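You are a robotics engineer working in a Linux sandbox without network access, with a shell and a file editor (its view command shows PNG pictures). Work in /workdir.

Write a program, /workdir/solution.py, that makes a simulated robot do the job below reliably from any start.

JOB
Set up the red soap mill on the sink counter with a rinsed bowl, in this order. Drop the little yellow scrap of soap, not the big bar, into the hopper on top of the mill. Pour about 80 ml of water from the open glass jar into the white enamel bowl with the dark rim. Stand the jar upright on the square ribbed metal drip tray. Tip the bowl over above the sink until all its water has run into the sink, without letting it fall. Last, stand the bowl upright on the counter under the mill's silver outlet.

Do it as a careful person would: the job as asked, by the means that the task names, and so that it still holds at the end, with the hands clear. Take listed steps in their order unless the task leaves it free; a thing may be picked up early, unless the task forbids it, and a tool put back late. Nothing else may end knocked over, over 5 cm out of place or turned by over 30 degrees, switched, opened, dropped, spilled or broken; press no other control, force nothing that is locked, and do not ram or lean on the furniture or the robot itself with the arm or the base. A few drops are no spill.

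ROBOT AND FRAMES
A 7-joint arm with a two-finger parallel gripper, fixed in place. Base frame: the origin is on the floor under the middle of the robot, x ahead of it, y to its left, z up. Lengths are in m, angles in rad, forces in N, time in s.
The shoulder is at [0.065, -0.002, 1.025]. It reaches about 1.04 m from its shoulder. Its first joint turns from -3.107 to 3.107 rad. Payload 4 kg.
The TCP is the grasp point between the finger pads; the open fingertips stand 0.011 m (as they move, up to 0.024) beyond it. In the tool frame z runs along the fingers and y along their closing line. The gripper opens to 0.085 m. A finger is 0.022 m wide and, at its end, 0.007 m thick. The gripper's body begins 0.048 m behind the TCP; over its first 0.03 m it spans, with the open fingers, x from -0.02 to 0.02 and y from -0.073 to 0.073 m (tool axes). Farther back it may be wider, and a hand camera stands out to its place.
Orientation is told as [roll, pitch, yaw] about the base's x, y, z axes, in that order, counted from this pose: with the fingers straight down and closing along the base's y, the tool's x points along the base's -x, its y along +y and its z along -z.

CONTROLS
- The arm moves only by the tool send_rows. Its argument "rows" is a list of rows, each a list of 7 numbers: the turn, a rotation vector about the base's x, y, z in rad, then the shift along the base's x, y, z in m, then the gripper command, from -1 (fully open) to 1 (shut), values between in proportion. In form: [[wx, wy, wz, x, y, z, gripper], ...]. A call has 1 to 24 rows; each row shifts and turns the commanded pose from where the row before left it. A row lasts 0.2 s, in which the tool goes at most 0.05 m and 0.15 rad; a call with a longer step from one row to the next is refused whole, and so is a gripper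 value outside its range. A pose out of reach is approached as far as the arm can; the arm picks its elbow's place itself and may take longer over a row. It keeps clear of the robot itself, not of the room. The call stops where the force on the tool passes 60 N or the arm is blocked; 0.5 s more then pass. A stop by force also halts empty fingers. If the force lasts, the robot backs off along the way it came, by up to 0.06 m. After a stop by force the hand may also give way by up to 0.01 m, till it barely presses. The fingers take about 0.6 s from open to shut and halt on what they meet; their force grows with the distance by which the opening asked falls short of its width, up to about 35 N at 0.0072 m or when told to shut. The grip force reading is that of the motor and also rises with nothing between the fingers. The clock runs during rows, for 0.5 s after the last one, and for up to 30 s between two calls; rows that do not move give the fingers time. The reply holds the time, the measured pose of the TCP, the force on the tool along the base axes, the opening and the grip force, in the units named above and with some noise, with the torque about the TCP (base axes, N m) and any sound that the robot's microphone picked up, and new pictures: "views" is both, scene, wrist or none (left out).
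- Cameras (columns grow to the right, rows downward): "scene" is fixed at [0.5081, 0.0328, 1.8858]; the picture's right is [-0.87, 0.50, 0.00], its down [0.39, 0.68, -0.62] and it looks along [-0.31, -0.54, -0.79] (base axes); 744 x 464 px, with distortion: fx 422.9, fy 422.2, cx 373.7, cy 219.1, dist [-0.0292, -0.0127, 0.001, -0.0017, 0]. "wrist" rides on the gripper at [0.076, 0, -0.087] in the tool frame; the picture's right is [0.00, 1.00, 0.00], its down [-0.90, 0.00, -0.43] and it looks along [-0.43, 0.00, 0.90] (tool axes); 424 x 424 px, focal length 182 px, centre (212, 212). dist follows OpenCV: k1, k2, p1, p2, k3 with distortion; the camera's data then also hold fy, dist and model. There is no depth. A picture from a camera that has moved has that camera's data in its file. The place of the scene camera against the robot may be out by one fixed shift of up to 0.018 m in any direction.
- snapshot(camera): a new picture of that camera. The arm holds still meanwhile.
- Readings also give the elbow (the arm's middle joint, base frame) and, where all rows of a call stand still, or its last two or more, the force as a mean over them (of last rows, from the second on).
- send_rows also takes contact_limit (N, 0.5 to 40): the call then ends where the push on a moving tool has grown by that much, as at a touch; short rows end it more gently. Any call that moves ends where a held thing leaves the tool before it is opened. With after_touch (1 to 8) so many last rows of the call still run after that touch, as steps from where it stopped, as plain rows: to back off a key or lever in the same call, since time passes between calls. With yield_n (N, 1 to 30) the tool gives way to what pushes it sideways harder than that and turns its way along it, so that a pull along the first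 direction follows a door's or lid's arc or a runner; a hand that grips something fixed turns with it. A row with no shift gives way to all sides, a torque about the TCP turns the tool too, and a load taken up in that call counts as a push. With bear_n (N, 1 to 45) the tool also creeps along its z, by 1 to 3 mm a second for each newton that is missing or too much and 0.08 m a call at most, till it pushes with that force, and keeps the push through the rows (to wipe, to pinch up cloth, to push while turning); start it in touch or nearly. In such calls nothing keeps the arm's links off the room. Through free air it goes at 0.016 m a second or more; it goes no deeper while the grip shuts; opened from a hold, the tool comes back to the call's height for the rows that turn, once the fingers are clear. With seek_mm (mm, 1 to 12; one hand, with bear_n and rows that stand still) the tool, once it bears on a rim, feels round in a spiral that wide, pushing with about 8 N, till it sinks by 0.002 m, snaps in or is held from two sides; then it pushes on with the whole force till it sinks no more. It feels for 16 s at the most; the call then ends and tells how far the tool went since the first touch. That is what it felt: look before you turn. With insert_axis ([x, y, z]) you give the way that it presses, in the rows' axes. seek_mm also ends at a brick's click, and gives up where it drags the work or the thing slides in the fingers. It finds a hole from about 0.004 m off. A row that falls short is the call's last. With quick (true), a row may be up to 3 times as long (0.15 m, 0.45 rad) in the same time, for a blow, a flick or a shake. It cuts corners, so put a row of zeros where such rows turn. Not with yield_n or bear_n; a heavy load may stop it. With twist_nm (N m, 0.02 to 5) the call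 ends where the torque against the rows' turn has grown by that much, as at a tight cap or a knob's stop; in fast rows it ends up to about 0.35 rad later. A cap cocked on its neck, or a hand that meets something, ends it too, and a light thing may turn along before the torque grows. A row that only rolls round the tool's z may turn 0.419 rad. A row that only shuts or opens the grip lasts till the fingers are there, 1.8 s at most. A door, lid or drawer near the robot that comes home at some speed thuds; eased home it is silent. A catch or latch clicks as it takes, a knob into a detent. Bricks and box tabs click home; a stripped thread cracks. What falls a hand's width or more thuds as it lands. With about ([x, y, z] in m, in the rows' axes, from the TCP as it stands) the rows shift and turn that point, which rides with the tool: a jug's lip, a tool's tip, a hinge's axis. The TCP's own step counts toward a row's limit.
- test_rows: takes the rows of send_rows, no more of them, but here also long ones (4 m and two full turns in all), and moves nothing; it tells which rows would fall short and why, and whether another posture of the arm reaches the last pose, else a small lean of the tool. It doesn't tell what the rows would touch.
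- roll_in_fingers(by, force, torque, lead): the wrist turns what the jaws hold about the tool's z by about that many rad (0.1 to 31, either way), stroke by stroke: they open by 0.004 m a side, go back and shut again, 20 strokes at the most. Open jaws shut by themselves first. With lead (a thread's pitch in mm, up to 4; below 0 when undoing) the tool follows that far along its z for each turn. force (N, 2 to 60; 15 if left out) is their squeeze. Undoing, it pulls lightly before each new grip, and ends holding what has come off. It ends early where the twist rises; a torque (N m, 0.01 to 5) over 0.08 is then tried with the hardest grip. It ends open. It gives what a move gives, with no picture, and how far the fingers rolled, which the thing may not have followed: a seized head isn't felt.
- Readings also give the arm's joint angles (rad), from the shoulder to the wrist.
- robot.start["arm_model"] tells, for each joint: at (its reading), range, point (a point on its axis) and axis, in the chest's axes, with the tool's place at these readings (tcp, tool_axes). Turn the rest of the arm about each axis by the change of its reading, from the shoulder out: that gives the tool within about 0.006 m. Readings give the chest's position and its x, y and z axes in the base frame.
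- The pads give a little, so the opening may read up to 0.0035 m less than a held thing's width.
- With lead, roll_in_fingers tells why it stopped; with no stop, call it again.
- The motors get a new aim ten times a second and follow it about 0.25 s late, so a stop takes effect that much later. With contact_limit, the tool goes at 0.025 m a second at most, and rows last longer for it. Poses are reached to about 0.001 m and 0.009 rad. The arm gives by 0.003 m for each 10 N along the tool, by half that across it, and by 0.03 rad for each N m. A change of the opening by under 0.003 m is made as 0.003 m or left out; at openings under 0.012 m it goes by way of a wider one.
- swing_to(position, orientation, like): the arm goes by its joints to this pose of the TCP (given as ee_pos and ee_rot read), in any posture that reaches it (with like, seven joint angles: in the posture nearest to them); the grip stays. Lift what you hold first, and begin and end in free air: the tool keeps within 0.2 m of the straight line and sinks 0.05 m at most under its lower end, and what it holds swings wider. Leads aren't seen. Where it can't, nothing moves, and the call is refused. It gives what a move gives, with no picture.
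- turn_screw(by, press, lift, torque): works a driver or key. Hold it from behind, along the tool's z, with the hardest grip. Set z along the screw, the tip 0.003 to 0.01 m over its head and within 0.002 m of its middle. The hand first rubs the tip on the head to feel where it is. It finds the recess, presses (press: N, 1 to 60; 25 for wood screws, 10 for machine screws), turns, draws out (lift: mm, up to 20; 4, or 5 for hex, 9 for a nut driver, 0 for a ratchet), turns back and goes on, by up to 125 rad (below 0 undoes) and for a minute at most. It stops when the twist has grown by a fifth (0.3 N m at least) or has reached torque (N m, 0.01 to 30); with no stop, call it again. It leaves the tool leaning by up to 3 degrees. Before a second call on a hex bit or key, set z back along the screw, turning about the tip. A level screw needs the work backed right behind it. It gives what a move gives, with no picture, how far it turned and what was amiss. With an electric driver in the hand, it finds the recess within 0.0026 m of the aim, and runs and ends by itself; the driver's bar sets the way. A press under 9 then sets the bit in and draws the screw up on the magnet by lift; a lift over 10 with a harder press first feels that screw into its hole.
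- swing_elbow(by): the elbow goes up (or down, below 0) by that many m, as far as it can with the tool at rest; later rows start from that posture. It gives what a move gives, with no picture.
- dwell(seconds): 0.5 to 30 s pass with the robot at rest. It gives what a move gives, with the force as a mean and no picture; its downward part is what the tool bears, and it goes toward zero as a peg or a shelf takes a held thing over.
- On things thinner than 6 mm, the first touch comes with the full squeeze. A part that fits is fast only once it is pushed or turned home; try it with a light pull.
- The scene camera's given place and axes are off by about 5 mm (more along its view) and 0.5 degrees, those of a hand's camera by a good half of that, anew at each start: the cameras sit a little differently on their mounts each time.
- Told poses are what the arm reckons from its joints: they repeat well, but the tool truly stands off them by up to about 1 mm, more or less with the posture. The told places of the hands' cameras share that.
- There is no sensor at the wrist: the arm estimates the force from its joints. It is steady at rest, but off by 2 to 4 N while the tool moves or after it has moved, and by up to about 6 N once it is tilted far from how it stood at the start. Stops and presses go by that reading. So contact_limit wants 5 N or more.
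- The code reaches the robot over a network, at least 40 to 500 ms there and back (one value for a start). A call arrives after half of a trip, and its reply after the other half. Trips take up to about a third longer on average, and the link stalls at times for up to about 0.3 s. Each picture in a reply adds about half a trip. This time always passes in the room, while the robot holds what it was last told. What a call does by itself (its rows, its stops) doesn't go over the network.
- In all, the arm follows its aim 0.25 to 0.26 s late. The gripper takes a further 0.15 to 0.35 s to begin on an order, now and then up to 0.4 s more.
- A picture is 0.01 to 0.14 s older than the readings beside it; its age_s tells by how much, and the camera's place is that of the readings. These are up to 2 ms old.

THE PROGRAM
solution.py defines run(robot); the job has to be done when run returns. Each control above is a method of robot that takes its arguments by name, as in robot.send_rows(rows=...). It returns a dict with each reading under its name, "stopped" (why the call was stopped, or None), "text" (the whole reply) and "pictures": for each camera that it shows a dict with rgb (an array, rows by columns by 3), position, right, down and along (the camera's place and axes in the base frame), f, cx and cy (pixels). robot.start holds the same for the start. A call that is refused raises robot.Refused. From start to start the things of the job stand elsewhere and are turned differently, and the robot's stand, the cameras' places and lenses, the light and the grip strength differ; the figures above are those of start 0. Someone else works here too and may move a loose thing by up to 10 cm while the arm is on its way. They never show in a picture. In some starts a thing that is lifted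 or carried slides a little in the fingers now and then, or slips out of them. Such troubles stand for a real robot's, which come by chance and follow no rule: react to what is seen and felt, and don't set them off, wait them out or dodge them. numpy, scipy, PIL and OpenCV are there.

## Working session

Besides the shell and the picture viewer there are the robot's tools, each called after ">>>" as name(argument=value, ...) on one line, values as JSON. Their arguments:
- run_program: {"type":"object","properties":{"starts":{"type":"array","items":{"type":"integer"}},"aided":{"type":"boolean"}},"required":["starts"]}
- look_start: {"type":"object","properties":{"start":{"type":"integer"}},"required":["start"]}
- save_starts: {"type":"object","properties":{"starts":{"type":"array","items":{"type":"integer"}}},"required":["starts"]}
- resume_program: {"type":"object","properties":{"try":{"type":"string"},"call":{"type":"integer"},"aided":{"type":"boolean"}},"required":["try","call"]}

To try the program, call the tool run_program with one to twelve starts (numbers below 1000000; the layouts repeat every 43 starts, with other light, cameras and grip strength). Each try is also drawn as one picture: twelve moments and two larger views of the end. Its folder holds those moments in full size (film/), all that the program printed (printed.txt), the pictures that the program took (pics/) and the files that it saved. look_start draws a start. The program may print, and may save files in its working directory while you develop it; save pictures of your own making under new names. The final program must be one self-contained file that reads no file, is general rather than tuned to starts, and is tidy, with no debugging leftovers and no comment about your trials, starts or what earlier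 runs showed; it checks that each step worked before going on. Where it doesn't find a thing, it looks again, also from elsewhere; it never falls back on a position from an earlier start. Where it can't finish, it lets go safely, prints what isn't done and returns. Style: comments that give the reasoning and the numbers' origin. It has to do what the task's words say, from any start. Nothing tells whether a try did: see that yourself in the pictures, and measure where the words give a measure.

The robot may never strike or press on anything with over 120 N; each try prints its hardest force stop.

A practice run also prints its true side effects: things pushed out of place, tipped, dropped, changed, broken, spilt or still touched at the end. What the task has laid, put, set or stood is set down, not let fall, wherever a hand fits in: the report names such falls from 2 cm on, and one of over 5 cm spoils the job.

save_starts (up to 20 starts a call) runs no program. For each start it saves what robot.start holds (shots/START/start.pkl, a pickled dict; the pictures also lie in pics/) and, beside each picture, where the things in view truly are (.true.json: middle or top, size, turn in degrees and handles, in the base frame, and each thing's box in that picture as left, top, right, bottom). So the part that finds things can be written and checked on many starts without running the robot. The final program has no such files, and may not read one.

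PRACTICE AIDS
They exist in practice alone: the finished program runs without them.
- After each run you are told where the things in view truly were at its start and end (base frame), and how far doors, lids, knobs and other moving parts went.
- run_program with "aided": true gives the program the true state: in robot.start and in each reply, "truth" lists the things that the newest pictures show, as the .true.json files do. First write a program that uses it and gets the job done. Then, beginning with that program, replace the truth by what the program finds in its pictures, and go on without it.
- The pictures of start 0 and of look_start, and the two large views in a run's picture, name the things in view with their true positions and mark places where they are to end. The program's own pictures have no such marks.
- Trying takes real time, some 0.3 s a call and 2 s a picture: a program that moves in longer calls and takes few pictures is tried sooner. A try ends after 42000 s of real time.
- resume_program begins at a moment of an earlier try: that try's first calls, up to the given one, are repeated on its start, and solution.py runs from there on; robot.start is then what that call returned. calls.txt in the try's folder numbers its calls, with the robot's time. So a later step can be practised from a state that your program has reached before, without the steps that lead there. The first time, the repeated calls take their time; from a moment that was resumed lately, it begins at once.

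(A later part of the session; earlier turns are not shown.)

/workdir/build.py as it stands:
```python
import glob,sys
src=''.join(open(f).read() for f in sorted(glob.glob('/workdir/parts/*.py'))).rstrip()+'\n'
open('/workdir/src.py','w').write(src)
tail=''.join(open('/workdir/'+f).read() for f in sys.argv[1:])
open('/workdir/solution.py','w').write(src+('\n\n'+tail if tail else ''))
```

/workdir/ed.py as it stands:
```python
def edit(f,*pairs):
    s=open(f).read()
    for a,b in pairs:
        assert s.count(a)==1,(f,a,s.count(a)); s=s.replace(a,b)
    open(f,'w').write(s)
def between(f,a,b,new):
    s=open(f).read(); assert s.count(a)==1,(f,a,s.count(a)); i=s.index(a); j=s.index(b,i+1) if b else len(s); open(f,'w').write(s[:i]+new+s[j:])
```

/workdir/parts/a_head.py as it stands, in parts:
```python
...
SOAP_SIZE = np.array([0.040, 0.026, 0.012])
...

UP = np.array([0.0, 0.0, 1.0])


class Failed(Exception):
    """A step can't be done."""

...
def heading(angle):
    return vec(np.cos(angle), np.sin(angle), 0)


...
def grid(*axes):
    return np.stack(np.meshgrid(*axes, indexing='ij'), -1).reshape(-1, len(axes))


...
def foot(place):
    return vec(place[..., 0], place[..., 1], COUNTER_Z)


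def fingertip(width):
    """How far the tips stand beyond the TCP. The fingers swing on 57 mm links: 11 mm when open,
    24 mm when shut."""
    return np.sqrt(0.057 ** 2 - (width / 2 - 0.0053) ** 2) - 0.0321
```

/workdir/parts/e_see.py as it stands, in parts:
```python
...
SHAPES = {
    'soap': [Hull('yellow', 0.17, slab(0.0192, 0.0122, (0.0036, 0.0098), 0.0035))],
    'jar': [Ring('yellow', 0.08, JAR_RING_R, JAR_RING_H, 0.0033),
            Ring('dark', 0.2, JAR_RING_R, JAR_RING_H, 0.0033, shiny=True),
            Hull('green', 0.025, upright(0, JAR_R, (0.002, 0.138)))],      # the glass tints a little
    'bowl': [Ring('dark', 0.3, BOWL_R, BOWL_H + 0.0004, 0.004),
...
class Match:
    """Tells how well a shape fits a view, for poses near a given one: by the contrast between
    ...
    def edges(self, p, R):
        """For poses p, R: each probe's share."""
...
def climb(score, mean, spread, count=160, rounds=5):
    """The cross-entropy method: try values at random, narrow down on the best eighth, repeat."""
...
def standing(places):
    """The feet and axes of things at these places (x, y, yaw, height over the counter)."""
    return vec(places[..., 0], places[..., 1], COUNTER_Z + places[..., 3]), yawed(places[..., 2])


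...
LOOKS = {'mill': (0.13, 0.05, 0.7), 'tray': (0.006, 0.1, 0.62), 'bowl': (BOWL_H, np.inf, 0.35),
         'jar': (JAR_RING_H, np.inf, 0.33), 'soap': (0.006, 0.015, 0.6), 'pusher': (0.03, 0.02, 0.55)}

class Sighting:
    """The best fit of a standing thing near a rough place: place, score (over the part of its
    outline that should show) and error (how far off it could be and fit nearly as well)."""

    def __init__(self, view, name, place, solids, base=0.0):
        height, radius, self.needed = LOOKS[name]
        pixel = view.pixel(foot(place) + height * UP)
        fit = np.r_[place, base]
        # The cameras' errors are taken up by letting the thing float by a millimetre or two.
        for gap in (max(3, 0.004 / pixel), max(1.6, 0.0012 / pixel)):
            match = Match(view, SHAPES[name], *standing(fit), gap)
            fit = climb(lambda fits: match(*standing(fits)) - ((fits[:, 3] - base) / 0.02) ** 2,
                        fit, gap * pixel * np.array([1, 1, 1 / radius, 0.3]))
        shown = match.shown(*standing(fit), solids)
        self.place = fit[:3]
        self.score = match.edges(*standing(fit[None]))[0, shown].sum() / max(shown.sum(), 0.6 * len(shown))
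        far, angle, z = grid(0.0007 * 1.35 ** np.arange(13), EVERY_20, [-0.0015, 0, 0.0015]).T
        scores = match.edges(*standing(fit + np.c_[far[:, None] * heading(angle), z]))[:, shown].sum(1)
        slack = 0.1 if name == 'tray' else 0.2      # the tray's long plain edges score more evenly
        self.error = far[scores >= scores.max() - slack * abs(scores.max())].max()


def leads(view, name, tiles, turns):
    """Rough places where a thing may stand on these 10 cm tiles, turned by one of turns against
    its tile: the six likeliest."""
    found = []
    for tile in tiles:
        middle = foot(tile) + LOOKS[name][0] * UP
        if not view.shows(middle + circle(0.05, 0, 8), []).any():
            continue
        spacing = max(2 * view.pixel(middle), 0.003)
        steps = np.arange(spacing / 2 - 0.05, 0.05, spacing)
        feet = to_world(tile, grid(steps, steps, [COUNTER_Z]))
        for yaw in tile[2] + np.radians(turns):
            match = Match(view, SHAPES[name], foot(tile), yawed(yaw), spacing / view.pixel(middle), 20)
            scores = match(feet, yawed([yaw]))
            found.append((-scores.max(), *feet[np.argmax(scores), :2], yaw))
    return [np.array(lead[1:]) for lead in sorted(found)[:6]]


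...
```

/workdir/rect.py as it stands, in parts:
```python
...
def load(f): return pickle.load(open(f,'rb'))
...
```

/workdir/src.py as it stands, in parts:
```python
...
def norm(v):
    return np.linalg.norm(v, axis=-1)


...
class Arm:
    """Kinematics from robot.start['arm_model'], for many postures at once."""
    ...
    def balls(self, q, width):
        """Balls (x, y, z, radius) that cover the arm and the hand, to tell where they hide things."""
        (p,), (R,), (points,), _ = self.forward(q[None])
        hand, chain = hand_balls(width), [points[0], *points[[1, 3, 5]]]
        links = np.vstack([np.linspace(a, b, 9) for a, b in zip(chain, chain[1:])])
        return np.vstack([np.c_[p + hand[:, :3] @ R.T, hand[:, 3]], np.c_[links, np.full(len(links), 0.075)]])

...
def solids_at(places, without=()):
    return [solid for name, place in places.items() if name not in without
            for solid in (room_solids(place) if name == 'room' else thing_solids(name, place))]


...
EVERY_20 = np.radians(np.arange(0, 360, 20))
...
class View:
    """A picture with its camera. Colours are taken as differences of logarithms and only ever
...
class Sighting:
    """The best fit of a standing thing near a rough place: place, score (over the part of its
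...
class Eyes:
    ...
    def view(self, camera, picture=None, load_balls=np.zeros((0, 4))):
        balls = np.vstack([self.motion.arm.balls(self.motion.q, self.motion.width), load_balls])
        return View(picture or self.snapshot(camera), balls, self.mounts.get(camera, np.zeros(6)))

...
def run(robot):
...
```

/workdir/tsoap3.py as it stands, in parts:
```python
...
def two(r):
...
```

```bash
cd /workdir; cat parts/h_job.py
```

```text
# ---------------------------------------------------------------------------------- the job

THINGS = ('bowl', 'jar', 'tray', 'pusher', 'soap')
POUR_ML = 80
ML_PER_M = 2790     # of level: the jar is 59.6 mm wide inside
BRINK = POUR_TILTS[4]   # the water is still well short of the lip
MOVED = 0.005       # a thing found this far from where a plan had it calls for a new plan


def pouring_tilt(level):
    """The tilt at which the pour's 1.6 s pause leaves the water at this level, to about 1.5 mm.
    The jar lies nearly level then, so each degree counts for 4 mm."""
    return min(np.radians(88 + (0.041 - level) / 0.00395), POUR_TILTS[-1])


class Job:
    """The steps. Each can be begun again after a failure, whatever the hand then holds."""

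    def __init__(self, robot):
        self.start, self.motion = robot.start, Motion(robot)
        self.arm = self.motion.arm
        self.eyes = Eyes(robot, self.motion)
        self.places = self.eyes.places
        self.wanted = list(THINGS)      # what stands on the counter and has to be kept track of
        self.held = self.hold_p = self.hold_R = self.least_width = None
        self.first_level = self.level = None    # of the water in the jar
        self.pours = 0

    # ------------------------------------------------------------------------------ looking

    def look(self, cameras=('wrist', 'scene')):
        """Look from where the arm stands. Tells whether anything has moved or gone."""
        before, balls = dict(self.places), np.zeros((0, 4))
        if self.held:
            (p,), (R,) = self.here().load_pose()
            balls = np.c_[p + LOAD_BALLS[self.held][:, :3] @ R.T, LOAD_BALLS[self.held][:, 3]]
        self.eyes.look(cameras, [name for name in self.wanted if name != self.held], balls)
        return any(name not in self.places or name not in before
                   or norm(self.places[name][:2] - before[name][:2]) > MOVED
                   for name in {*before, *self.places})

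    def missing(self):
        return [name for name in self.wanted if name not in self.places and name != self.held]

    def survey(self, least=0):
        """Look over the counter from one place after another till everything is found."""
        earlier = []
        for x, y in [(0.5, 0.2), (0.7, 0.2), (0.62, 0.1), (0.4, 0.25), (0.65, 0.3), (0.8, 0.12),
                     (0.55, 0.15), (0.45, 0.1)]:
            if len(earlier) >= least and not self.missing():
                return
            earlier.append(self.look_down_at(to_world(self.places['room'], [x, y, COUNTER_Z + 0.03]), earlier))
            self.look()
        if self.missing() == ['pusher']:    # only something to keep clear of
            self.wanted.remove('pusher')
        if self.missing():
            raise Failed("I can't find the " + ' or the '.join(self.missing()))

    def check_hold(self):
        """See that the load is still in the fingers, and how it lies there now. Tells whether it
        has slid."""
        if self.motion.width < self.least_width:
            name, self.held = self.held, None
            raise Failed(f'the {name} is not in the fingers')
        hold = self.eyes.in_hand(self.eyes.view('wrist'), self.held, self.hold_p, self.hold_R)
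        if hold is None:    # the opening tells that it is there, though the camera can't make it out
            return False
        seen_at = LOOKS[self.held][0]
        slid = (norm(hold[0] - self.hold_p + seen_at * (hold[1] - self.hold_R)[:, 2]) > 0.004
                or norm(turn_between(self.hold_R, hold[1])) > 0.07)
        self.hold_p, self.hold_R = hold
        return slid

    def look_down_at(self, target, earlier):
        """Take the wrist camera to where it sees target, and return that place."""
        places = dict(self.places)
        if 'jar' in self.missing():
            places['unseen'] = places['room']
        ways = lookouts(self.arm, places, target, earlier)
        return self.swing(ways, Space(self.arm, places, self.motion.width), 0.25).camera[0]

    def shift_view(self, height, angle=0.0):
        """Up, and round about the vertical, for another view. The hand stays if that isn't clear."""
        space = Space(self.arm, self.places, self.motion.width, load=self.held)
        try:
            way = self.here().straight(space, self.motion.p[None] + height * UP, yawed([angle]) @ self.motion.R)
        except Failed:
            return
        self.motion.go(way.p, way.R)

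    # ------------------------------------------------------------------------------ handling

    def here(self):
        """The present state as a way to plan on from."""
        return Ways.one(q=self.motion.q, p=self.motion.p, R=self.motion.R, hold_p=self.hold_p,
                        hold_R=self.hold_R).begin_route()

    def swing(self, ways, space, haste=0.1):
        """Go to the start of the best of these ways that can be got to, and return that way.
        haste: the cost of swinging a joint by one radian."""
        ways.cost = ways.cost + haste * np.abs(ways.first_q - self.motion.q).max(1)
        ways = ways.best(5, each=np.round(ways.first_q / 0.3))
        for i in range(len(ways)):
            if self.motion.swing(space, ways.first_q[i], (self.hold_p, self.hold_R)):
                return ways[[i]]
        raise Failed('there is no clear way for the arm')

    def with_room(self, plan):
        """Plan's ways; if it finds none, the jar or the bowl is first moved aside."""
        self.survey()
        try:
            return plan(self.arm, self.places)
        except Failed:
            other, spot, moving = clearing(self.arm, self.places, plan,
                                           [n for n in ('jar', 'bowl') if n in self.places])
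        self.take(other, moving)
        self.set_down(lambda here: spot_stands(here, self.arm, self.places, other, spot))
        return plan(self.arm, self.places)

    def approach(self, p, R):
        """In to a grip by short steps, with a look after each. Tells whether the fingers got there
        with all things still in place; if not, they have been drawn back."""
        start = self.motion.p
        for goal in np.linspace(start, p, int(norm(p - start) / 0.03) + 2)[1:]:
            stopped = self.motion.glide(goal, R, contact_limit=12)
            if self.look(['wrist']) or (stopped and norm(self.motion.p - p) > 0.004):
                self.motion.go(start, R, speed=0.08)
                self.look()
                return False
        return True

    def reach(self, name, plan):
        """Bring the fingers to a thing by the best of plan's ways. Returns that way, and the poses
        of its way out."""
        for _ in range(4):
            ways, planned = self.with_room(plan), self.places[name]
            self.motion.open_to(ways.opening[0])
            way = self.swing(ways, Space(self.arm, self.places, ways.opening[0]))
            if not self.look():
                # The close look is the better one: move the route along with the thing.
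                ps = to_world(self.places[name], to_local(planned, way.pick_p[0]))
                Rs = yawed(self.places[name][2] - planned[2]) @ way.pick_R[0]
                self.motion.follow(ps[:1], Rs[:1])
                if self.approach(ps[1], Rs[1]):
                    return way, ps[2:], Rs[2:]
        raise Failed(f"the fingers don't get to the {name}")

    def take(self, name, plan):
        """Have this thing in hand, by one of plan's grips."""
        if self.held == name:
            return
        way, ps, Rs = self.reach(name, plan)
        self.motion.open_to(way.size[0] - 0.01)     # 7 mm short gives the full squeeze
        self.held, self.hold_p, self.hold_R = name, way.hold_p[0], way.hold_R[0]
        self.least_width = max(way.size[0] - 0.007, 0.0018)     # the pads give by up to 3.5 mm
        del self.places[name]
        self.motion.follow(ps, Rs, speed=0.08)
        self.check_hold()

    def drag_soap(self):
        """The rubber pads hold the scrap better than the counter does: a few newtons are enough."""
        _, ps, Rs = self.reach('soap', soap_drags)
        if self.motion.glide(ps[0] - 0.007 * UP, Rs[0], speed=0.008, contact_limit=6):
            self.motion.go(vec(*ps[1, :2], self.motion.p[2] - 0.0015), Rs[1], speed=0.04)
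            self.motion.follow(ps[2:], Rs[2:], speed=0.08)
        else:
            self.motion.go(stand_off(ps[0], Rs[0]), Rs[0], speed=0.08)
        del self.places['soap']
        self.look()

    def carry(self, plan):
        """Carry the load along the best of plan's ways, and again if things have moved meanwhile."""
        for _ in range(4):
            way, ps, Rs = plan(self.here())
            self.motion.follow(ps, Rs)
            slid = self.check_hold()
            if not self.look() and not slid:
                way.hold_p, way.hold_R = self.hold_p[None], self.hold_R[None]
                return way
            self.look_for_missing()
        raise Failed("things don't stay in place")

    def look_for_missing(self):
        """With a load in hand: from higher up, where the arm hides less."""
        for _ in range(2):
            if self.missing():
                self.shift_view(0.09)
                self.look()
        if self.missing():
            raise Failed('I have lost sight of the ' + self.missing()[0])

    def set_down(self, plan):
        """Stand the load where plan says, let go, draw back, and see that it stands there."""
        def to_above(here):
            way = plan(here).best(1)
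            return way, way.route_p[0, :-2], way.route_R[0, :-2]

        way, name = self.carry(to_above), self.held
        (p,), (R,) = way.tool_for(way.spot, yawed(way.facing))
        if self.motion.glide(p + 0.006 * UP, R, speed=0.03, contact_limit=8) is None:
            self.motion.glide(p - 0.001 * UP, R, speed=0.008, contact_limit=6)
        if self.motion.p[2] > p[2] + 0.008:
            self.motion.go(p + LIFT * UP, R)
            raise Failed(f'the {name} met something on the way down')
        self.motion.open_to(RELEASE_WIDTH[name])
        self.held = None
        self.eyes.note(name, vec(*way.spot[0, :2], way.facing[0] * (name == 'soap')), 0.005)
        self.motion.go(stand_off(self.motion.p, R), R, speed=0.08)
        self.look()
        self.survey()

    def put_aside(self):
        spot = next(free_spots(self.arm, self.places, self.held, 1, self.motion.p), None)
        if spot is None:
            raise Failed(f'there is no free spot for the {self.held}')
        self.set_down(lambda here: spot_stands(here, self.arm, self.places, self.held, spot))

    def back_off(self):
        """Open, and draw back along the fingers if anything may be near them."""
        motion = self.motion
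        shut = motion.width < OPEN - 0.005
        motion.open_to(OPEN if motion.width > 0.04 else 0.045)
        if shut and motion.p[2] < HOPPER_Z or Space(self.arm, self.places).judge(motion.q[None])[2] > 0.5:
            motion.glide(stand_off(motion.p, motion.R), motion.R, contact_limit=12)

    def recover(self):
        """After a failure: put down what is held, get clear, and look again."""
        if 'room' not in self.places:
            return
        self.motion.wait(1)     # for what has slipped to come to rest, and the fingers to shut
        if self.held and self.motion.width < self.least_width:
            self.held = None
        if self.held:
            self.check_hold()
            self.put_aside()
        else:
            self.back_off()
            self.look()
            self.survey()

    def let_go(self):
        """On giving up: leave the load on a free spot, or else lower it till it rests."""
        try:
            if self.held:
                self.put_aside()
        except Failed:
            if self.held:
                self.motion.glide(vec(*self.motion.p[:2], COUNTER_Z), self.motion.R, contact_limit=6)
                self.held = None
                self.back_off()

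    # ------------------------------------------------------------------------------ the steps

    def find_things(self):
        if not self.eyes.first_looks:
            self.eyes.calibrate_wrist(self.start['pictures']['wrist'])
            self.eyes.find_room(self.start['pictures'])
        # With nothing known of the room the hand only goes up a little and turns on the spot.
        for height, angle in ((0.05, 0), (0.1, 0), (0, 0.7), (0, -1.4), (0, -0.7)):
            if 'room' not in self.places:
                self.shift_view(height * (self.motion.p[2] < 1.25), angle)
                self.eyes.find_room({camera: self.eyes.snapshot(camera) for camera in ('wrist', 'scene')})
        if 'room' not in self.places:
            raise Failed("I can't find the mill")
        self.survey(least=2)

    def drop_soap(self):
        try:
            self.take('soap', soap_grips)
        except Cramped:
            self.drag_soap()
            self.take('soap', soap_grips)
        for _ in range(4):
            ways = soap_drops(self.here(), self.arm, self.places, self.motion.width)
            away = self.arm.apart(ways.first_q, self.motion.q)
            ways.cost = ways.cost + np.minimum(8 * away, 1)
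            if away[np.argmin(ways.cost)] < 0.04:
                break
            self.swing(ways, Space(self.arm, self.places, self.motion.width, load='soap'))
            self.check_hold()
            self.look()
        else:
            raise Failed("the scrap doesn't stay put in the fingers")
        way = ways.best(1)
        self.motion.follow(way.route_p[0], way.route_R[0], contact_limit=10)
        self.motion.open_to(self.motion.width + 0.02)
        self.held = None
        self.motion.go(way.route_p[0, 0], way.route_R[0, 0])
        if not self.eyes.soap_in_hopper():
            self.look_down_at(vec(*self.places['mill'][:2], HOPPER_Z), [])
            if not self.eyes.soap_in_hopper():
                raise Failed("the scrap isn't in the hopper")
        self.wanted.remove('soap')

    def pour(self):
        def to_bowl(here):
            ways = pours(here, self.arm, self.places, 72).best(10)
            ways.index = np.arange(len(ways))
            way = ways[tray_stands(ways, self.arm, self.places, 100).best(1).index]
            return way, way.route_p[0], way.route_R[0]

        self.take('jar', jar_ways)
        way = None
        for _ in range(6):
            way = way or self.carry(to_bowl)
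            if self.first_level is None:
                self.first_level = self.level = self.measure_level(0.045, 0.092)
                if self.level is None:
                    raise Failed("I can't see the water in the jar")
            # A top-up adds 15 to 20 ml however it is aimed, and the levels tell the amount to 5 ml.
            poured = (self.first_level - self.level) * ML_PER_M
            if poured > POUR_ML - 17:
                print(f'Poured about {poured:.0f} ml.')
                return
            if self.pours == 3:
                break
            if not self.pour_once(way):
                way = None
        raise Failed("the water doesn't run as it should")

    def measure_level(self, low, high):
        """The level between low and high, from the best pose near by, or else from another."""
        p, R, ways = self.motion.p, self.motion.R, level_views(self.here(), self.arm, self.places)
        for _ in range(2):
            way = ways.best(1)
            self.motion.follow(way.p, way.R)
            self.motion.wait(1)     # for the water to settle
            level = self.eyes.water_level(self.eyes.view('wrist'), self.hold_p, self.hold_R, low, high)
            self.motion.follow([p], [R])
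            if level:
                return level
            ways.cost = ways.cost + 10 * (norm(ways.p - way.p) < 0.025)
        return None

    def pour_once(self, way):
        """One brisk pour; a slow trickle would run down the outside of the glass. Tells whether
        the bowl and the jar were where they should be."""
        def poses(tilts):
            return map(np.concatenate, zip(*(pour_pose(way, self.places['bowl'], t) for t in tilts)))

        aim = self.first_level - POUR_ML / ML_PER_M - 0.001 * self.pours    # a top-up goes a bit farther
        ps, Rs = poses(POUR_TILTS[POUR_TILTS <= BRINK])
        self.motion.follow(ps[:1], Rs[:1])
        try:
            self.motion.go(ps, Rs)
            if self.check_hold() | self.look():     # a last look just before the water runs
                return False
            # Over, a pause, and back, all in one call, so that the network has no say in the amount.
            self.level, self.pours = aim, self.pours + 1
            stopped = self.motion.through(*poses(
                BRINK + (pouring_tilt(aim) - BRINK) * np.r_[eased(8), np.ones(8), 1 - eased(8)]))
        finally:
            self.motion.go(ps[::-1], Rs[::-1])
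        slid = self.check_hold()
        # The pads fix the jar's tilt, so after a whole pour an edge far above the aim isn't water.
        # A level that doesn't show at all has sunk behind the label's near side.
        self.level = self.measure_level(aim - 0.012, self.first_level + 0.003 if stopped else aim + 0.01) or aim
        return not slid and not stopped

    def stand_jar(self):
        self.take('jar', lambda arm, places: tray_stands(
            varied(jar_grips(arm, places, MOVING_GRIPS), 30), arm, places, 200))
        self.set_down(lambda here: tray_stands(here, self.arm, self.places, 150))
        if np.abs(to_local(self.places['tray'], foot(self.places['jar']))[:2]).max() > 0.042:
            raise Failed("the jar isn't wholly on the tray")

    def tip_bowl(self):
        def to_sink(here):
            ways = tips(here, self.arm, self.places, 100).best(15)
            ways.index = np.arange(len(ways))
            way = ways[outlet_stands(ways, self.arm, self.places, 120).best(1).index]
            return way, way.route_p[0], way.route_R[0]

        self.take('bowl', bowl_ways)
        way = self.carry(to_sink)
        ps, Rs = map(np.concatenate, zip(*(tip_pose(way, self.places['room'], t) for t in TIP_TILTS)))
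        self.motion.follow(ps[:1], Rs[:1])
        try:
            self.motion.go(ps, Rs, spin=0.4)
            self.motion.wait(3)
            # The wall lies level at a tilt of 73 degrees; well past that, no water stays.
            self.check_hold()
            if self.here().load_pose()[1][0, 2, 2] > np.cos(np.radians(100)):
                raise Failed("the bowl didn't tip over")
        finally:
            self.motion.go(ps[::-1], Rs[::-1])
        self.check_hold()

    def stand_bowl(self):
        self.take('bowl', lambda arm, places: outlet_stands(
            varied(bowl_grips(arm, places), 50), arm, places, 200))
        self.set_down(lambda here: outlet_stands(here, self.arm, self.places, 24))
        if norm(foot(self.places['bowl']) - outlet_spot(self.places)) > 0.015:
            raise Failed("the bowl isn't under the outlet")


def run(robot):
    job = Job(robot)
    steps = [('finding the things', job.find_things),
             ('the soap scrap into the hopper', job.drop_soap),
             ('80 ml into the bowl', job.pour),
             ('the jar onto the tray', job.stand_jar),
             ('the bowl emptied over the sink', job.tip_bowl),
             ('the bowl under the outlet', job.stand_bowl)]
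    for number, (title, step) in enumerate(steps):
        for attempt in range(5):
            try:
                if attempt:
                    job.recover()
                step()
                break
            except Failed as why:
                print(f'{title}: {why}')
        else:
            job.let_go()
            print('Not done:', '; '.join(title for title, _ in steps[number:]))
            return
    print('All steps are done.')
```

```bash
cd /workdir; ls runs | tail -8; for d in runs/025_*; do echo "== $d"; cut -c1-200 $d/printed.txt | tail -32; done; cat dev_truth.py dev_log.py
```

```text
022_start173
022_start187
023_start173
024_start137
025_start19
025_start20
025_start21
025_start22
== runs/025_start19
  change at call 8 [('bowl', 'new'), ('mill', 37), ('room', 37)]
  SLIP soap late call 23 width 0.0160
the soap scrap into the hopper: a move was stopped (the held thing left the tool)
  change at call 31 [('soap', 'new')]
  change at call 40 [('soap', 'gone')]
  change at call 47 [('soap', 'new')]
the soap scrap into the hopper: the soap is not in the fingers
  change at call 69 [('soap', 'new')]
the soap scrap into the hopper: the soap is not in the fingers
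  change at call 91 [('soap', 'new')]
the soap scrap into the hopper: the soap is not in the fingers
  change at call 113 [('soap', 'new')]
the soap scrap into the hopper: the soap is not in the fingers
Not done: the soap scrap into the hopper; 80 ml into the bowl; the jar onto the tray; the bowl emptied over the sink; the bowl under the outlet
calls 126 pictures 52 t 237.4 cpu 34
== runs/025_start20
  SLIP soap late call 21 width 0.0161
the soap scrap into the hopper: a move was stopped (the held thing left the tool)
  change at call 26 [('soap', 'new')]
  level 68.3 call 76
  goal 39.6 tilt 88.4
  level 40.1 call 86
Poured about 79 ml.
  SLIP jar late call 90 width 0.0616
the jar onto the tray: a move was stopped (the held thing left the tool)
  unseen in hand jar call 92
  unseen in hand jar call 96
  STOP 99 recover>put_aside>set_down>glide>through>_send2>send stopped in row 4: the force on the tool changed by as much as was asked; the commanded pose now lies on the row's line, as far along as t
the jar onto the tray: the jar met something on the way down
  unseen in hand jar call 102
  unseen in hand jar call 104
  STOP 107 recover>put_aside>set_down>glide>through>_send2>send stopped in row 4: the force on the tool changed by as much as was asked; the commanded pose now lies on the row's line, as far along as 
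the jar onto the tray: the jar met something on the way down
  unseen in hand jar call 110
  unseen in hand jar call 112
  STOP 115 recover>put_aside>set_down>glide>through>_send2>send stopped in row 4: the force on the tool changed by as much as was asked; the commanded pose now lies on the row's line, as far along as 
the jar onto the tray: the jar met something on the way down
  unseen in hand jar call 118
  unseen in hand jar call 120
  STOP 123 recover>put_aside>set_down>glide>through>_send2>send stopped in row 4: the force on the tool changed by as much as was asked; the commanded pose now lies on the row's line, as far along as 
the jar onto the tray: the jar met something on the way down
  unseen in hand jar call 126
  STOP 129 let_go>put_aside>set_down>glide>through>_send2>send stopped in row 4: the force on the tool changed by as much as was asked; the commanded pose now lies on the row's line, as far along as t
  STOP 131 let_go>glide>through>_send2>send stopped in row 2: the force on the tool changed by as much as was asked; the commanded pose now lies on the row's line, as far along as the tool got [-0.2, 
Not done: the jar onto the tray; the bowl emptied over the sink; the bowl under the outlet
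calls 133 pictures 54 t 206.5 cpu 38
== runs/025_start21
  change at call 6 [('bowl', 'new')]
  SLIP soap late call 22 width 0.0160
the soap scrap into the hopper: a move was stopped (the held thing left the tool)
  change at call 27 [('soap', 'new')]
  change at call 37 [('soap', 'gone')]
  change at call 40 [('soap', 'new')]
the soap scrap into the hopper: the soap is not in the fingers
  change at call 57 [('soap', 'new')]
  change at call 67 [('soap', 11)]
  change at call 80 [('soap', 8)]
the soap scrap into the hopper: the soap is not in the fingers
  change at call 106 [('soap', 'new')]
the soap scrap into the hopper: the soap is not in the fingers
  change at call 130 [('soap', 'new')]
the soap scrap into the hopper: the soap is not in the fingers
Not done: the soap scrap into the hopper; 80 ml into the bowl; the jar onto the tray; the bowl emptied over the sink; the bowl under the outlet
calls 143 pictures 65 t 217.4 cpu 33
== runs/025_start22
  change at call 5 [('jar', 'new')]
  change at call 14 [('soap', 81)]
  SLIP soap early call 33 width 0.0161
the soap scrap into the hopper: a move was stopped (the held thing left the tool)
  change at call 38 [('soap', 'new')]
  SLIP jar early call 109 width 0.0625
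80 ml into the bowl: a move was stopped (the held thing left the tool)
  unseen in hand jar call 111
80 ml into the bowl: there is no clear way for the arm
  unseen in hand jar call 113
80 ml into the bowl: there is no clear way for the arm
  unseen in hand jar call 115
80 ml into the bowl: there is no clear way for the arm
  unseen in hand jar call 117
80 ml into the bowl: there is no clear way for the arm
  STOP 118 let_go>glide>through>_send2>send stopped in row 2: the force on the tool changed by as much as was asked; the commanded pose now lies on the row's line, as far along as the tool got [-0.2, 
Not done: 80 ml into the bowl; the jar onto the tray; the bowl emptied over the sink; the bowl under the outlet
calls 120 pictures 46 t 238.2 cpu 44
# ---- development only: compare what the eyes hold with the truth (aided runs)
_NAMES={'soap':'soap end','jar':'glass jar','bowl':'enamel bowl','tray':'drip tray'}
_ml=Job.measure_level
def _measure(self,*a):
    l=_ml(self,*a); print('  level %.1f call %d'%((l or 0)*1000,self.motion.robot.n)); return l
Job.measure_level=_measure
_pt=pouring_tilt
def pouring_tilt(level):
    t=_pt(level); print('  goal %.1f tilt %.1f'%(level*1000,np.degrees(t))); return t
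_look=Job.look
def _look2(self,*a):
    b=dict(self.places); r=_look(self,*a)
    if r and len(b)>2:
        print('  change at call',self.motion.robot.n,[(n,'gone' if n not in self.places else 'new' if n not in b else round(1000*norm(self.places[n][:2]-b[n][:2]))) for n in sorted({*b,*self.places}) if n not in b or n not in self.places or norm(self.places[n][:2]-b[n][:2])>MOVED])
    return r
Job.look=_look2
_ch=Job.check_hold
def _ch2(self):
    b=self.hold_p,self.hold_R; r=_ch(self)
    if b[0] is self.hold_p: print('  unseen in hand',self.held,'call',self.motion.robot.n)
    elif r: print('  slid',self.held,'call',self.motion.robot.n,((self.hold_p-b[0])*1000).round(1),np.degrees(turn_between(b[1],self.hold_R)).round(1))
    return r
Job.check_hold=_ch2
# ---- development only: logging of calls and pictures
import pickle as _pk, time as _time, sys as _sys, traceback as _tb
np.set_printoptions(precision=4, suppress=True, linewidth=170)
class _Tap:
    def __init__(s, robot):
        s.r=robot; s.start=robot.start; s.Refused=robot.Refused; s.last=robot.start; s.n=0; s.k=0; s.job=None; s.log=[]
        _pk.dump(dict(robot.start), open('start.pkl','wb'))
    def __getattr__(s, name):
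        f=getattr(s.r,name)
        def call(**kw):
            s.n+=1; who='>'.join(x.name for x in _tb.extract_stack()[:-1] if x.filename.endswith('solution.py') and x.name not in('run','_run'))
            try: r=f(**kw)
            except s.r.Refused as e: print('  REFUSED',s.n,name,who[-30:],e,np.round(s.last['joint angles'],2),np.round(kw.get('like',0),2)); raise
            if 'ee_pos' in r:
                s.last=r; s.log.append((s.n,name,who,kw,{k:v for k,v in r.items() if k!='pictures'}))
                if r.get('stopped'): print('  STOP',s.n,who,r['stopped'],r['force'])
                if 'sound' in r.get('text','').lower() or 'heard' in r.get('text','').lower(): print('  TEXT',s.n,who,[l for l in r['text'].split('\n') if 'sound' in l.lower() or 'heard' in l.lower()])
            for cam,p in r.get('pictures',{}).items():
                j=s.job; d=dict(p); d.update(cam=cam,who=who,call=s.n,truth=r.get('truth'),reading={k:s.last.get(k) for k in('ee_pos','ee_rot','width','joint angles','t')},
                    places=dict(j.places),mounts=dict(j.eyes.mounts),errors=dict(j.eyes.errors),wanted=list(j.wanted),held=j.held,hold=(j.hold_p,j.hold_R))
                _pk.dump(d,open('v%03d.pkl'%s.k,'wb')); s.k+=1
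            return r
        return call
_run=run; _init=Job.__init__
def _job_init(self,robot):
    robot.job=self; self.places={}; self.held=self.hold_p=self.hold_R=None; _init(self,robot)
Job.__init__=_job_init
def run(robot):
    tap=_Tap(robot); t=_time.process_time()
    try: _run(tap)
    finally:
        _pk.dump(tap.log,open('log.pkl','wb')); print('calls',tap.n,'pictures',tap.k,'t',tap.last['t'],'cpu %.0f'%(_time.process_time()-t))
```

```bash
cd /workdir; cat mock.py
```

```text
"""Kinematic stand-in for the robot: tests the job's logic and planning offline, with perfect eyes."""
import sys,time,pickle,io,contextlib,traceback,numpy as np
import src as S
from tplan import places_of
from scipy.spatial.transform import Rotation as Rot
class Mock:
    class Refused(Exception): pass
    def __init__(s,n,P):
        s.start=pickle.load(open(f'shots/{n}/start.pkl','rb')); s.arm=S.Arm(s.start); s.q=np.array(s.start['joint angles']); s.P=P; s.w=0.085; s.held=None; s.calls=0; s.travel=0; s.minroom=1
    def reply(s):
        p,R,_,_=s.arm.forward(s.q[None]); s.p,s.R=p[0],R[0]; s.calls+=1
        return {'joint angles':s.q.copy(),'ee_pos':s.p,'ee_rot':Rot.from_matrix(s.R@S.TOOL_DOWN).as_euler('xyz'),'width':s.w,'stopped':None,'mean force':[0,0,0]}
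    def swing_to(s,position,orientation,like): s.travel+=np.abs(s.q-like).max(); s.q=np.array(like); return s.reply()
    def dwell(s,seconds): return s.reply()
    def send_rows(s,rows,**kw):
        s.reply(); p,R=s.p,s.R; p0=p
        for r in rows:
            assert np.linalg.norm(r[:3])<=0.15 and np.linalg.norm(r[3:6])<=0.05
            for k in range(3):
                p=p+np.array(r[3:6])/3; R=S.turn(np.array(r[:3])/3)@R; s.q=s.arm.track(s.q[None],p[None],R[None])[0]
            if s.arm.limit_room(s.q[None])[0]<0.02: print('LIMIT',s.q)
        s.reply(); w=(1-rows[-1][6])*0.085/2
        if w==0 and 'soap' in s.P:
            tip=s.p+s.R[:,2]*0.024; near=np.linalg.norm(tip-S.foot(s.P['soap']))<0.028
            if getattr(s,'dragging',False): s.P['soap']=s.P['soap']+(s.p-p0)*[1,1,0]; s.dragging=False
            elif kw.get('contact_limit')==6 and near: s.dragging=True; s.w=w; return {**s.reply(),'stopped':'touch'}
        if s.held and w>s.size:
            if s.held!='soap' or (s.p+s.R@s.hp)[2]<1: s.P[s.held]=(s.p+s.R@s.hp)*[1,1,0]
            s.held=None
        elif not s.held and w<s.w-0.003:
            for n,sizes,h,rr in (('soap',(0.04,0.026),0.02,0.025),('jar',(0.064,),0.11,0.05),('bowl',(0.003,),0.06,0.07)):
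                for size in sizes:
                    if n in s.P and w<size<s.w and (n!='soap' or abs(w+0.01-size)<0.002) and np.linalg.norm(S.foot(s.P[n])+h*S.UP-s.p)<rr:
                        s.held,s.size=n,size; s.hp=s.R.T@(S.foot(s.P.pop(n))-s.p)
        s.w=s.size if s.held else w
        return s.reply()
class Eyes:
    def __init__(s,robot,motion): s.robot,s.places,s.first_looks,s.l=robot,{},[],0.08
    def calibrate_wrist(s,p): s.first_looks.append(1)
    def find_room(s,p): s.places['room']=s.robot.P['room']; s.places['mill']=s.robot.P['mill']
    def look(s,cams,names,*a): s.places.update({n:s.robot.P[n].copy() for n in names if n in s.robot.P})
    def view(s,c): return None
    def note(s,n,p,e): s.places[n]=p
    def in_hand(s,v,name,hp,hR): return (hp,hR) if s.robot.held==name else None
    def water_level(s,v,hp,hR,low,high): return 0.062 if low==0.045 else 0.034
    def soap_in_hopper(s): return True
S.Eyes=Eyes
def shaken(P,rng):
    """move one loose thing by up to 10 cm to a free place"""
    n=rng.choice(['soap','jar','bowl']); r={'soap':0.024,'jar':0.033,'bowl':0.062}[n]
    for _ in range(200):
        p=P[n]+S.heading(rng.uniform(0,7))*rng.uniform(0.04,0.1); l=S.to_local(P['room'],S.foot(p))
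        pts=S.foot(p)+np.arange(0.005,{'soap':0.012,'jar':0.17,'bowl':0.06}[n],0.01)[:,None]*S.UP
        if l[1]>r and l[0]>0.27+r and all(so.distance(pts).min()>r+0.005 for k,v in P.items() if k not in(n,'room') for so in S.thing_solids(k,v)):
            P[n]=p; return n
def one(n,seed=None):
    P=places_of(n); P.setdefault('soap',S.to_world(P['mill'],[-0.2,-0.1,0])); tag=''
    if seed is not None: tag=shaken(P,np.random.default_rng(seed*100+n))
    m=Mock(n,P); t=time.process_time(); o=io.StringIO()
    with contextlib.redirect_stdout(o):
        try: S.run(m)
        except Exception: print(traceback.format_exc()[-700:])
    return '%2d %s calls %d swing %.0f cpu %.0f | '%(n,tag,m.calls,m.travel,time.process_time()-t)+o.getvalue().strip().replace('\n',' / ')[:900]
def _one(a): return one(*a)
if __name__=='__main__':
    from multiprocessing import Pool
    with Pool(2) as p:
        for o in p.imap(_one,[(n,int(sys.argv[2]) if len(sys.argv)>2 else None) for n in eval(sys.argv[1])]): print(o,flush=True)
```

```bash
cd /workdir; export OMP_NUM_THREADS=1 OPENBLAS_NUM_THREADS=1; cp -r parts parts_bak_025; python3 - <<'E'
from ed import edit, between
# --- lies of the scrap
edit('parts/a_head.py',
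('''def fingertip(width):''','''def lain(p, R, lie):
    """The scrap's own foot and axes when it has this lie over the foot p with the axes R."""
    return p + (np.abs(lie[2]) @ SOAP_SIZE * R[..., 2] - SOAP_SIZE[2] * (R @ lie)[..., 2]) / 2, R @ lie


def fingertip(width):'''),
('''UP = np.array([0.0, 0.0, 1.0])
''','''UP = np.array([0.0, 0.0, 1.0])
# The scrap's own axes when it lies flat and when, after a fall, it stands on its edge or its end.
FLAT = np.eye(3)
SOAP_LIES = [FLAT, np.array([[1, 0, 0], [0, 0, -1], [0, 1, 0]]), np.array([[0, 1, 0], [0, 0, 1], [1, 0, 0]])]
'''))
between('parts/e_see.py','class Sighting:','def leads(','''class Sighting:
    """The best fit of a standing thing near a rough place: place, score (over the part of its
    outline that should show) and error (how far off it could be and fit nearly as well)."""

    def __init__(self, view, name, place, solids, base, lie):
        def posed(fits):
            return lain(*standing(fits), lie)

        height, radius, self.needed = LOOKS[name]
        pixel = view.pixel(foot(place) + height * UP)
        fit = np.r_[place, base]
        # The cameras' errors are taken up by letting the thing float by a millimetre or two.
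        for gap in (max(3, 0.004 / pixel), max(1.6, 0.0012 / pixel)):
            match = Match(view, SHAPES[name], *posed(fit), gap)
            fit = climb(lambda fits: match(*posed(fits)) - ((fits[:, 3] - base) / 0.02) ** 2,
                        fit, gap * pixel * np.array([1, 1, 1 / radius, 0.3]))
        shown = match.shown(*posed(fit), solids)
        self.place, self.lie = fit[:3], lie
        self.score = match.edges(*posed(fit[None]))[0, shown].sum() / max(shown.sum(), 0.6 * len(shown))
        far, angle, z = grid(0.0007 * 1.35 ** np.arange(13), EVERY_20, [-0.0015, 0, 0.0015]).T
        scores = match.edges(*posed(fit + np.c_[far[:, None] * heading(angle), z]))[:, shown].sum(1)
        slack = 0.1 if name == 'tray' else 0.2      # the tray's long plain edges score more evenly
        self.error = far[scores >= scores.max() - slack * abs(scores.max())].max()


''')
E
python3 build.py; cat tsoap3.py | head -30; ls runs/025_start19 | head -5
```

```text
from tsoap import *
def two(r):
    n,seed=r[:2]; arm=S.Arm(pickle.load(open(f'shots/{n}/start.pkl','rb'))); P=case(n,seed); out=''; t=time.time()
    for k in range(3):
        try: w=S.soap_drags(arm,P)
        except S.Failed:
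            try: o,sp,_=S.clearing(arm,P,S.soap_drags,['jar','bowl']); P[o]=sp; out+=o[0]; w=S.soap_drags(arm,P)
            except S.Failed: out+='X'; break
        w=w.best(1); P['soap']=P['soap']+w.far[0]*S.heading(w.toward[0]); out+='d%d'%(w.far[0]*100)
        try: S.soap_grips(arm,P); out+='G'; break
        except S.Failed:
            try: o,sp,_=S.clearing(arm,P,S.soap_grips,['jar','bowl']); out+=o[0]+'G'; break
            except S.Failed: pass
    return r[3],r[4],out
if __name__=='__main__':
    from multiprocessing import Pool
    R=[r for r in pickle.load(open('tsoap.pkl','rb')) if r[2]=='FAIL']
    with Pool(2) as p: O=p.map(two,R,1)
    print('; '.join('%d,%d:%s'%(*o[0],o[2]) for o in sorted(O))); print(sum(not o[2].endswith('G') for o in O))
calls.txt
film
film.png
log.pkl
pics
```

```bash
cd /workdir; export OMP_NUM_THREADS=1 OPENBLAS_NUM_THREADS=1; cat > tlie.py <<'E'
import sys,glob,pickle,numpy as np,src as S
np.set_printoptions(precision=2,suppress=True,linewidth=170)
def one(run):
    arm=S.Arm(pickle.load(open(run+'/start.pkl','rb'))); out=[]
    for f in sorted(glob.glob(run+'/v*.pkl')):
        d=pickle.load(open(f,'rb'))
        if 'soap' not in d['places'] or d['held'] or 'soap' not in d['wanted'] or d['cam'] not in d['mounts']: continue
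        r=d['reading']; v=S.View(d,arm.balls(np.array(r['joint angles']),r['width']),d['mounts'][d['cam']])
        solids=[s for s in S.solids_at(d['places'],['soap']) if s.name not in('counter','drawers','tray')]
        p,R=S.standing(np.r_[d['places']['soap'],0])
        if not((v.position-p)[2]>0.34*S.norm(v.position-p) and S.Match(v,S.SHAPES['soap'],p,R,2).shown(p,R,solids).mean()>0.55): continue
        ss=[S.Sighting(v,'soap',d['places']['soap'],solids,0,L) for L in S.SOAP_LIES]
        t=[x for x in (d['truth'] or []) if 'soap end' in str(x.get('name'))]
        out.append((run[5:],d['call'],d['cam'][0],round(v.pixel(p)*1000,1),np.array([s.score for s in ss]),(np.round(t[0].get('middle',t[0].get('top'))[2],3) if t else None)))
    return out
if __name__=='__main__':
    from multiprocessing import Pool
    runs=sorted(sum([glob.glob('runs/'+p+'*') for p in sys.argv[1].split(',')],[]))
    with Pool(2) as p: O=sum(p.map(one,runs,1),[])
    pickle.dump(O,open('tlie.pkl','wb'))
    if len(sys.argv)>2:
        for o in O: print(*o)
    else:
        m=np.array([o[4][1:].max()-o[4][0] for o in O]); print(len(O),np.percentile(m,[0,10,50,90,99,100]))
        for o,x in zip(O,m):
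            if x>-0.02: print(*o)
E
python3 tlie.py 025_start19,025_start21 1 | awk 'NR%2==1'; python3 tlie.py 022,019
```

```text
111 [-0.62 -0.46 -0.37 -0.11 -0.    0.04]
019_start130 13 w 1.0 [0.37 0.26 0.41] None
022_start133 12 s 2.5 [0.71 0.67 0.7 ] None
022_start134 12 s 2.5 [0.82 0.81 0.61] None
022_start135 9 s 2.4 [0.82 0.8  0.38] Nonemultiprocessing.pool.RemoteTraceback: 
"""
Traceback (most recent call last):
  File "/workdir/tlie.py", line 14, in one
    out.append((run[5:],d['call'],d['cam'][0],round(v.pixel(p)*1000,1),np.array([s.score for s in ss]),(np.round(t[0].get('middle',t[0].get('top'))[2],3) if t else None)))
                                                                                                                 ~~~~~~~~~~~~~~~~~~~~~~~~~~~~~~~~~~^^^
TypeError: 'NoneType' object is not subscriptable
"""

The above exception was the direct cause of the following exception:

Traceback (most recent call last):
  File "/workdir/tlie.py", line 19, in <module>
    with Pool(2) as p: O=sum(p.map(one,runs,1),[])
                             ~~~~~^^^^^^^^^^^^
TypeError: 'NoneType' object is not subscriptable
```

```bash
cd /workdir; export OMP_NUM_THREADS=1 OPENBLAS_NUM_THREADS=1; python3 - <<'E'
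import pickle,glob
d=pickle.load(open('runs/025_start19/v012.pkl','rb'))
print([x for x in d['truth'] if 'soap end' in str(x)][:1])
E
sed -i "s/(np.round(t\[0\].get('middle',t\[0\].get('top'))\[2\],3) if t else None)/([round(v[2],3) for k,v in t[0].items() if k in('middle','top','position','pos')] if t else None)/" tlie.py; python3 tlie.py 025_start19,025_start21 1 | awk 'NR%2==1'
```

```text
[{'name': 'soap end', 'centre': [0.405, -0.402, 0.923], 'size': [0.04, 0.026, 0.012], 'yaw': -38.0, 'tilt': 90, 'foot_top_z': [0.91, 0.936]}]
025_start19 7 w 2.6 [0.79 0.76 0.6 ] []
025_start19 13 s 1.6 [0.83 0.64 0.67] []
025_start19 17 w 0.9 [0.84 0.31 0.42] []
025_start19 35 w 1.1 [0.39 0.71 0.83] []
025_start19 40 w 0.9 [0.25 0.76 0.8 ] []
025_start19 54 w 1.0 [0.37 0.72 0.84] []
025_start19 58 w 0.7 [0.36 0.74 0.68] []
025_start19 76 w 1.0 [0.37 0.74 0.85] []
025_start19 80 w 0.7 [0.35 0.78 0.68] []
025_start19 98 w 1.0 [0.38 0.83 0.85] []
025_start19 102 w 0.7 [0.34 0.81 0.57] []
025_start19 120 w 1.0 [0.38 0.83 0.84] []
025_start19 124 w 0.7 [0.34 0.79 0.54] []
025_start21 10 w 1.2 [0.88 0.43 0.66] []
025_start21 14 w 1.0 [0.88 0.39 0.61] []
025_start21 18 w 0.7 [0.86 0.37 0.35] []
025_start21 31 s 1.7 [0.63 0.82 0.61] []
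025_start21 35 w 0.9 [0.35 0.54 0.59] []
025_start21 43 w 1.2 [0.4  0.58 0.64] []
025_start21 46 w 1.0 [0.37 0.54 0.66] []
025_start21 50 w 0.7 [0.24 0.61 0.74] []
025_start21 61 s 1.7 [0.64 0.85 0.58] []
025_start21 65 w 0.9 [0.37 0.62 0.74] []
025_start21 69 w 1.2 [0.38 0.64 0.67] []
025_start21 73 w 1.2 [0.38 0.71 0.81] []
025_start21 76 w 1.0 [0.37 0.68 0.81] []
025_start21 80 w 0.7 [0.35 0.66 0.7 ] []
025_start21 83 s 1.7 [0.65 0.85 0.59] []
025_start21 87 s 1.7 [0.64 0.84 0.58] []
025_start21 91 w 0.9 [0.37 0.64 0.8 ] []
025_start21 110 w 1.2 [0.4  0.6  0.65] []
025_start21 113 w 1.0 [0.37 0.58 0.67] []
025_start21 117 w 0.7 [0.22 0.64 0.78] []
025_start21 135 s 1.7 [0.59 0.84 0.63] []
025_start21 139 w 0.9 [0.37 0.58 0.74] []
```

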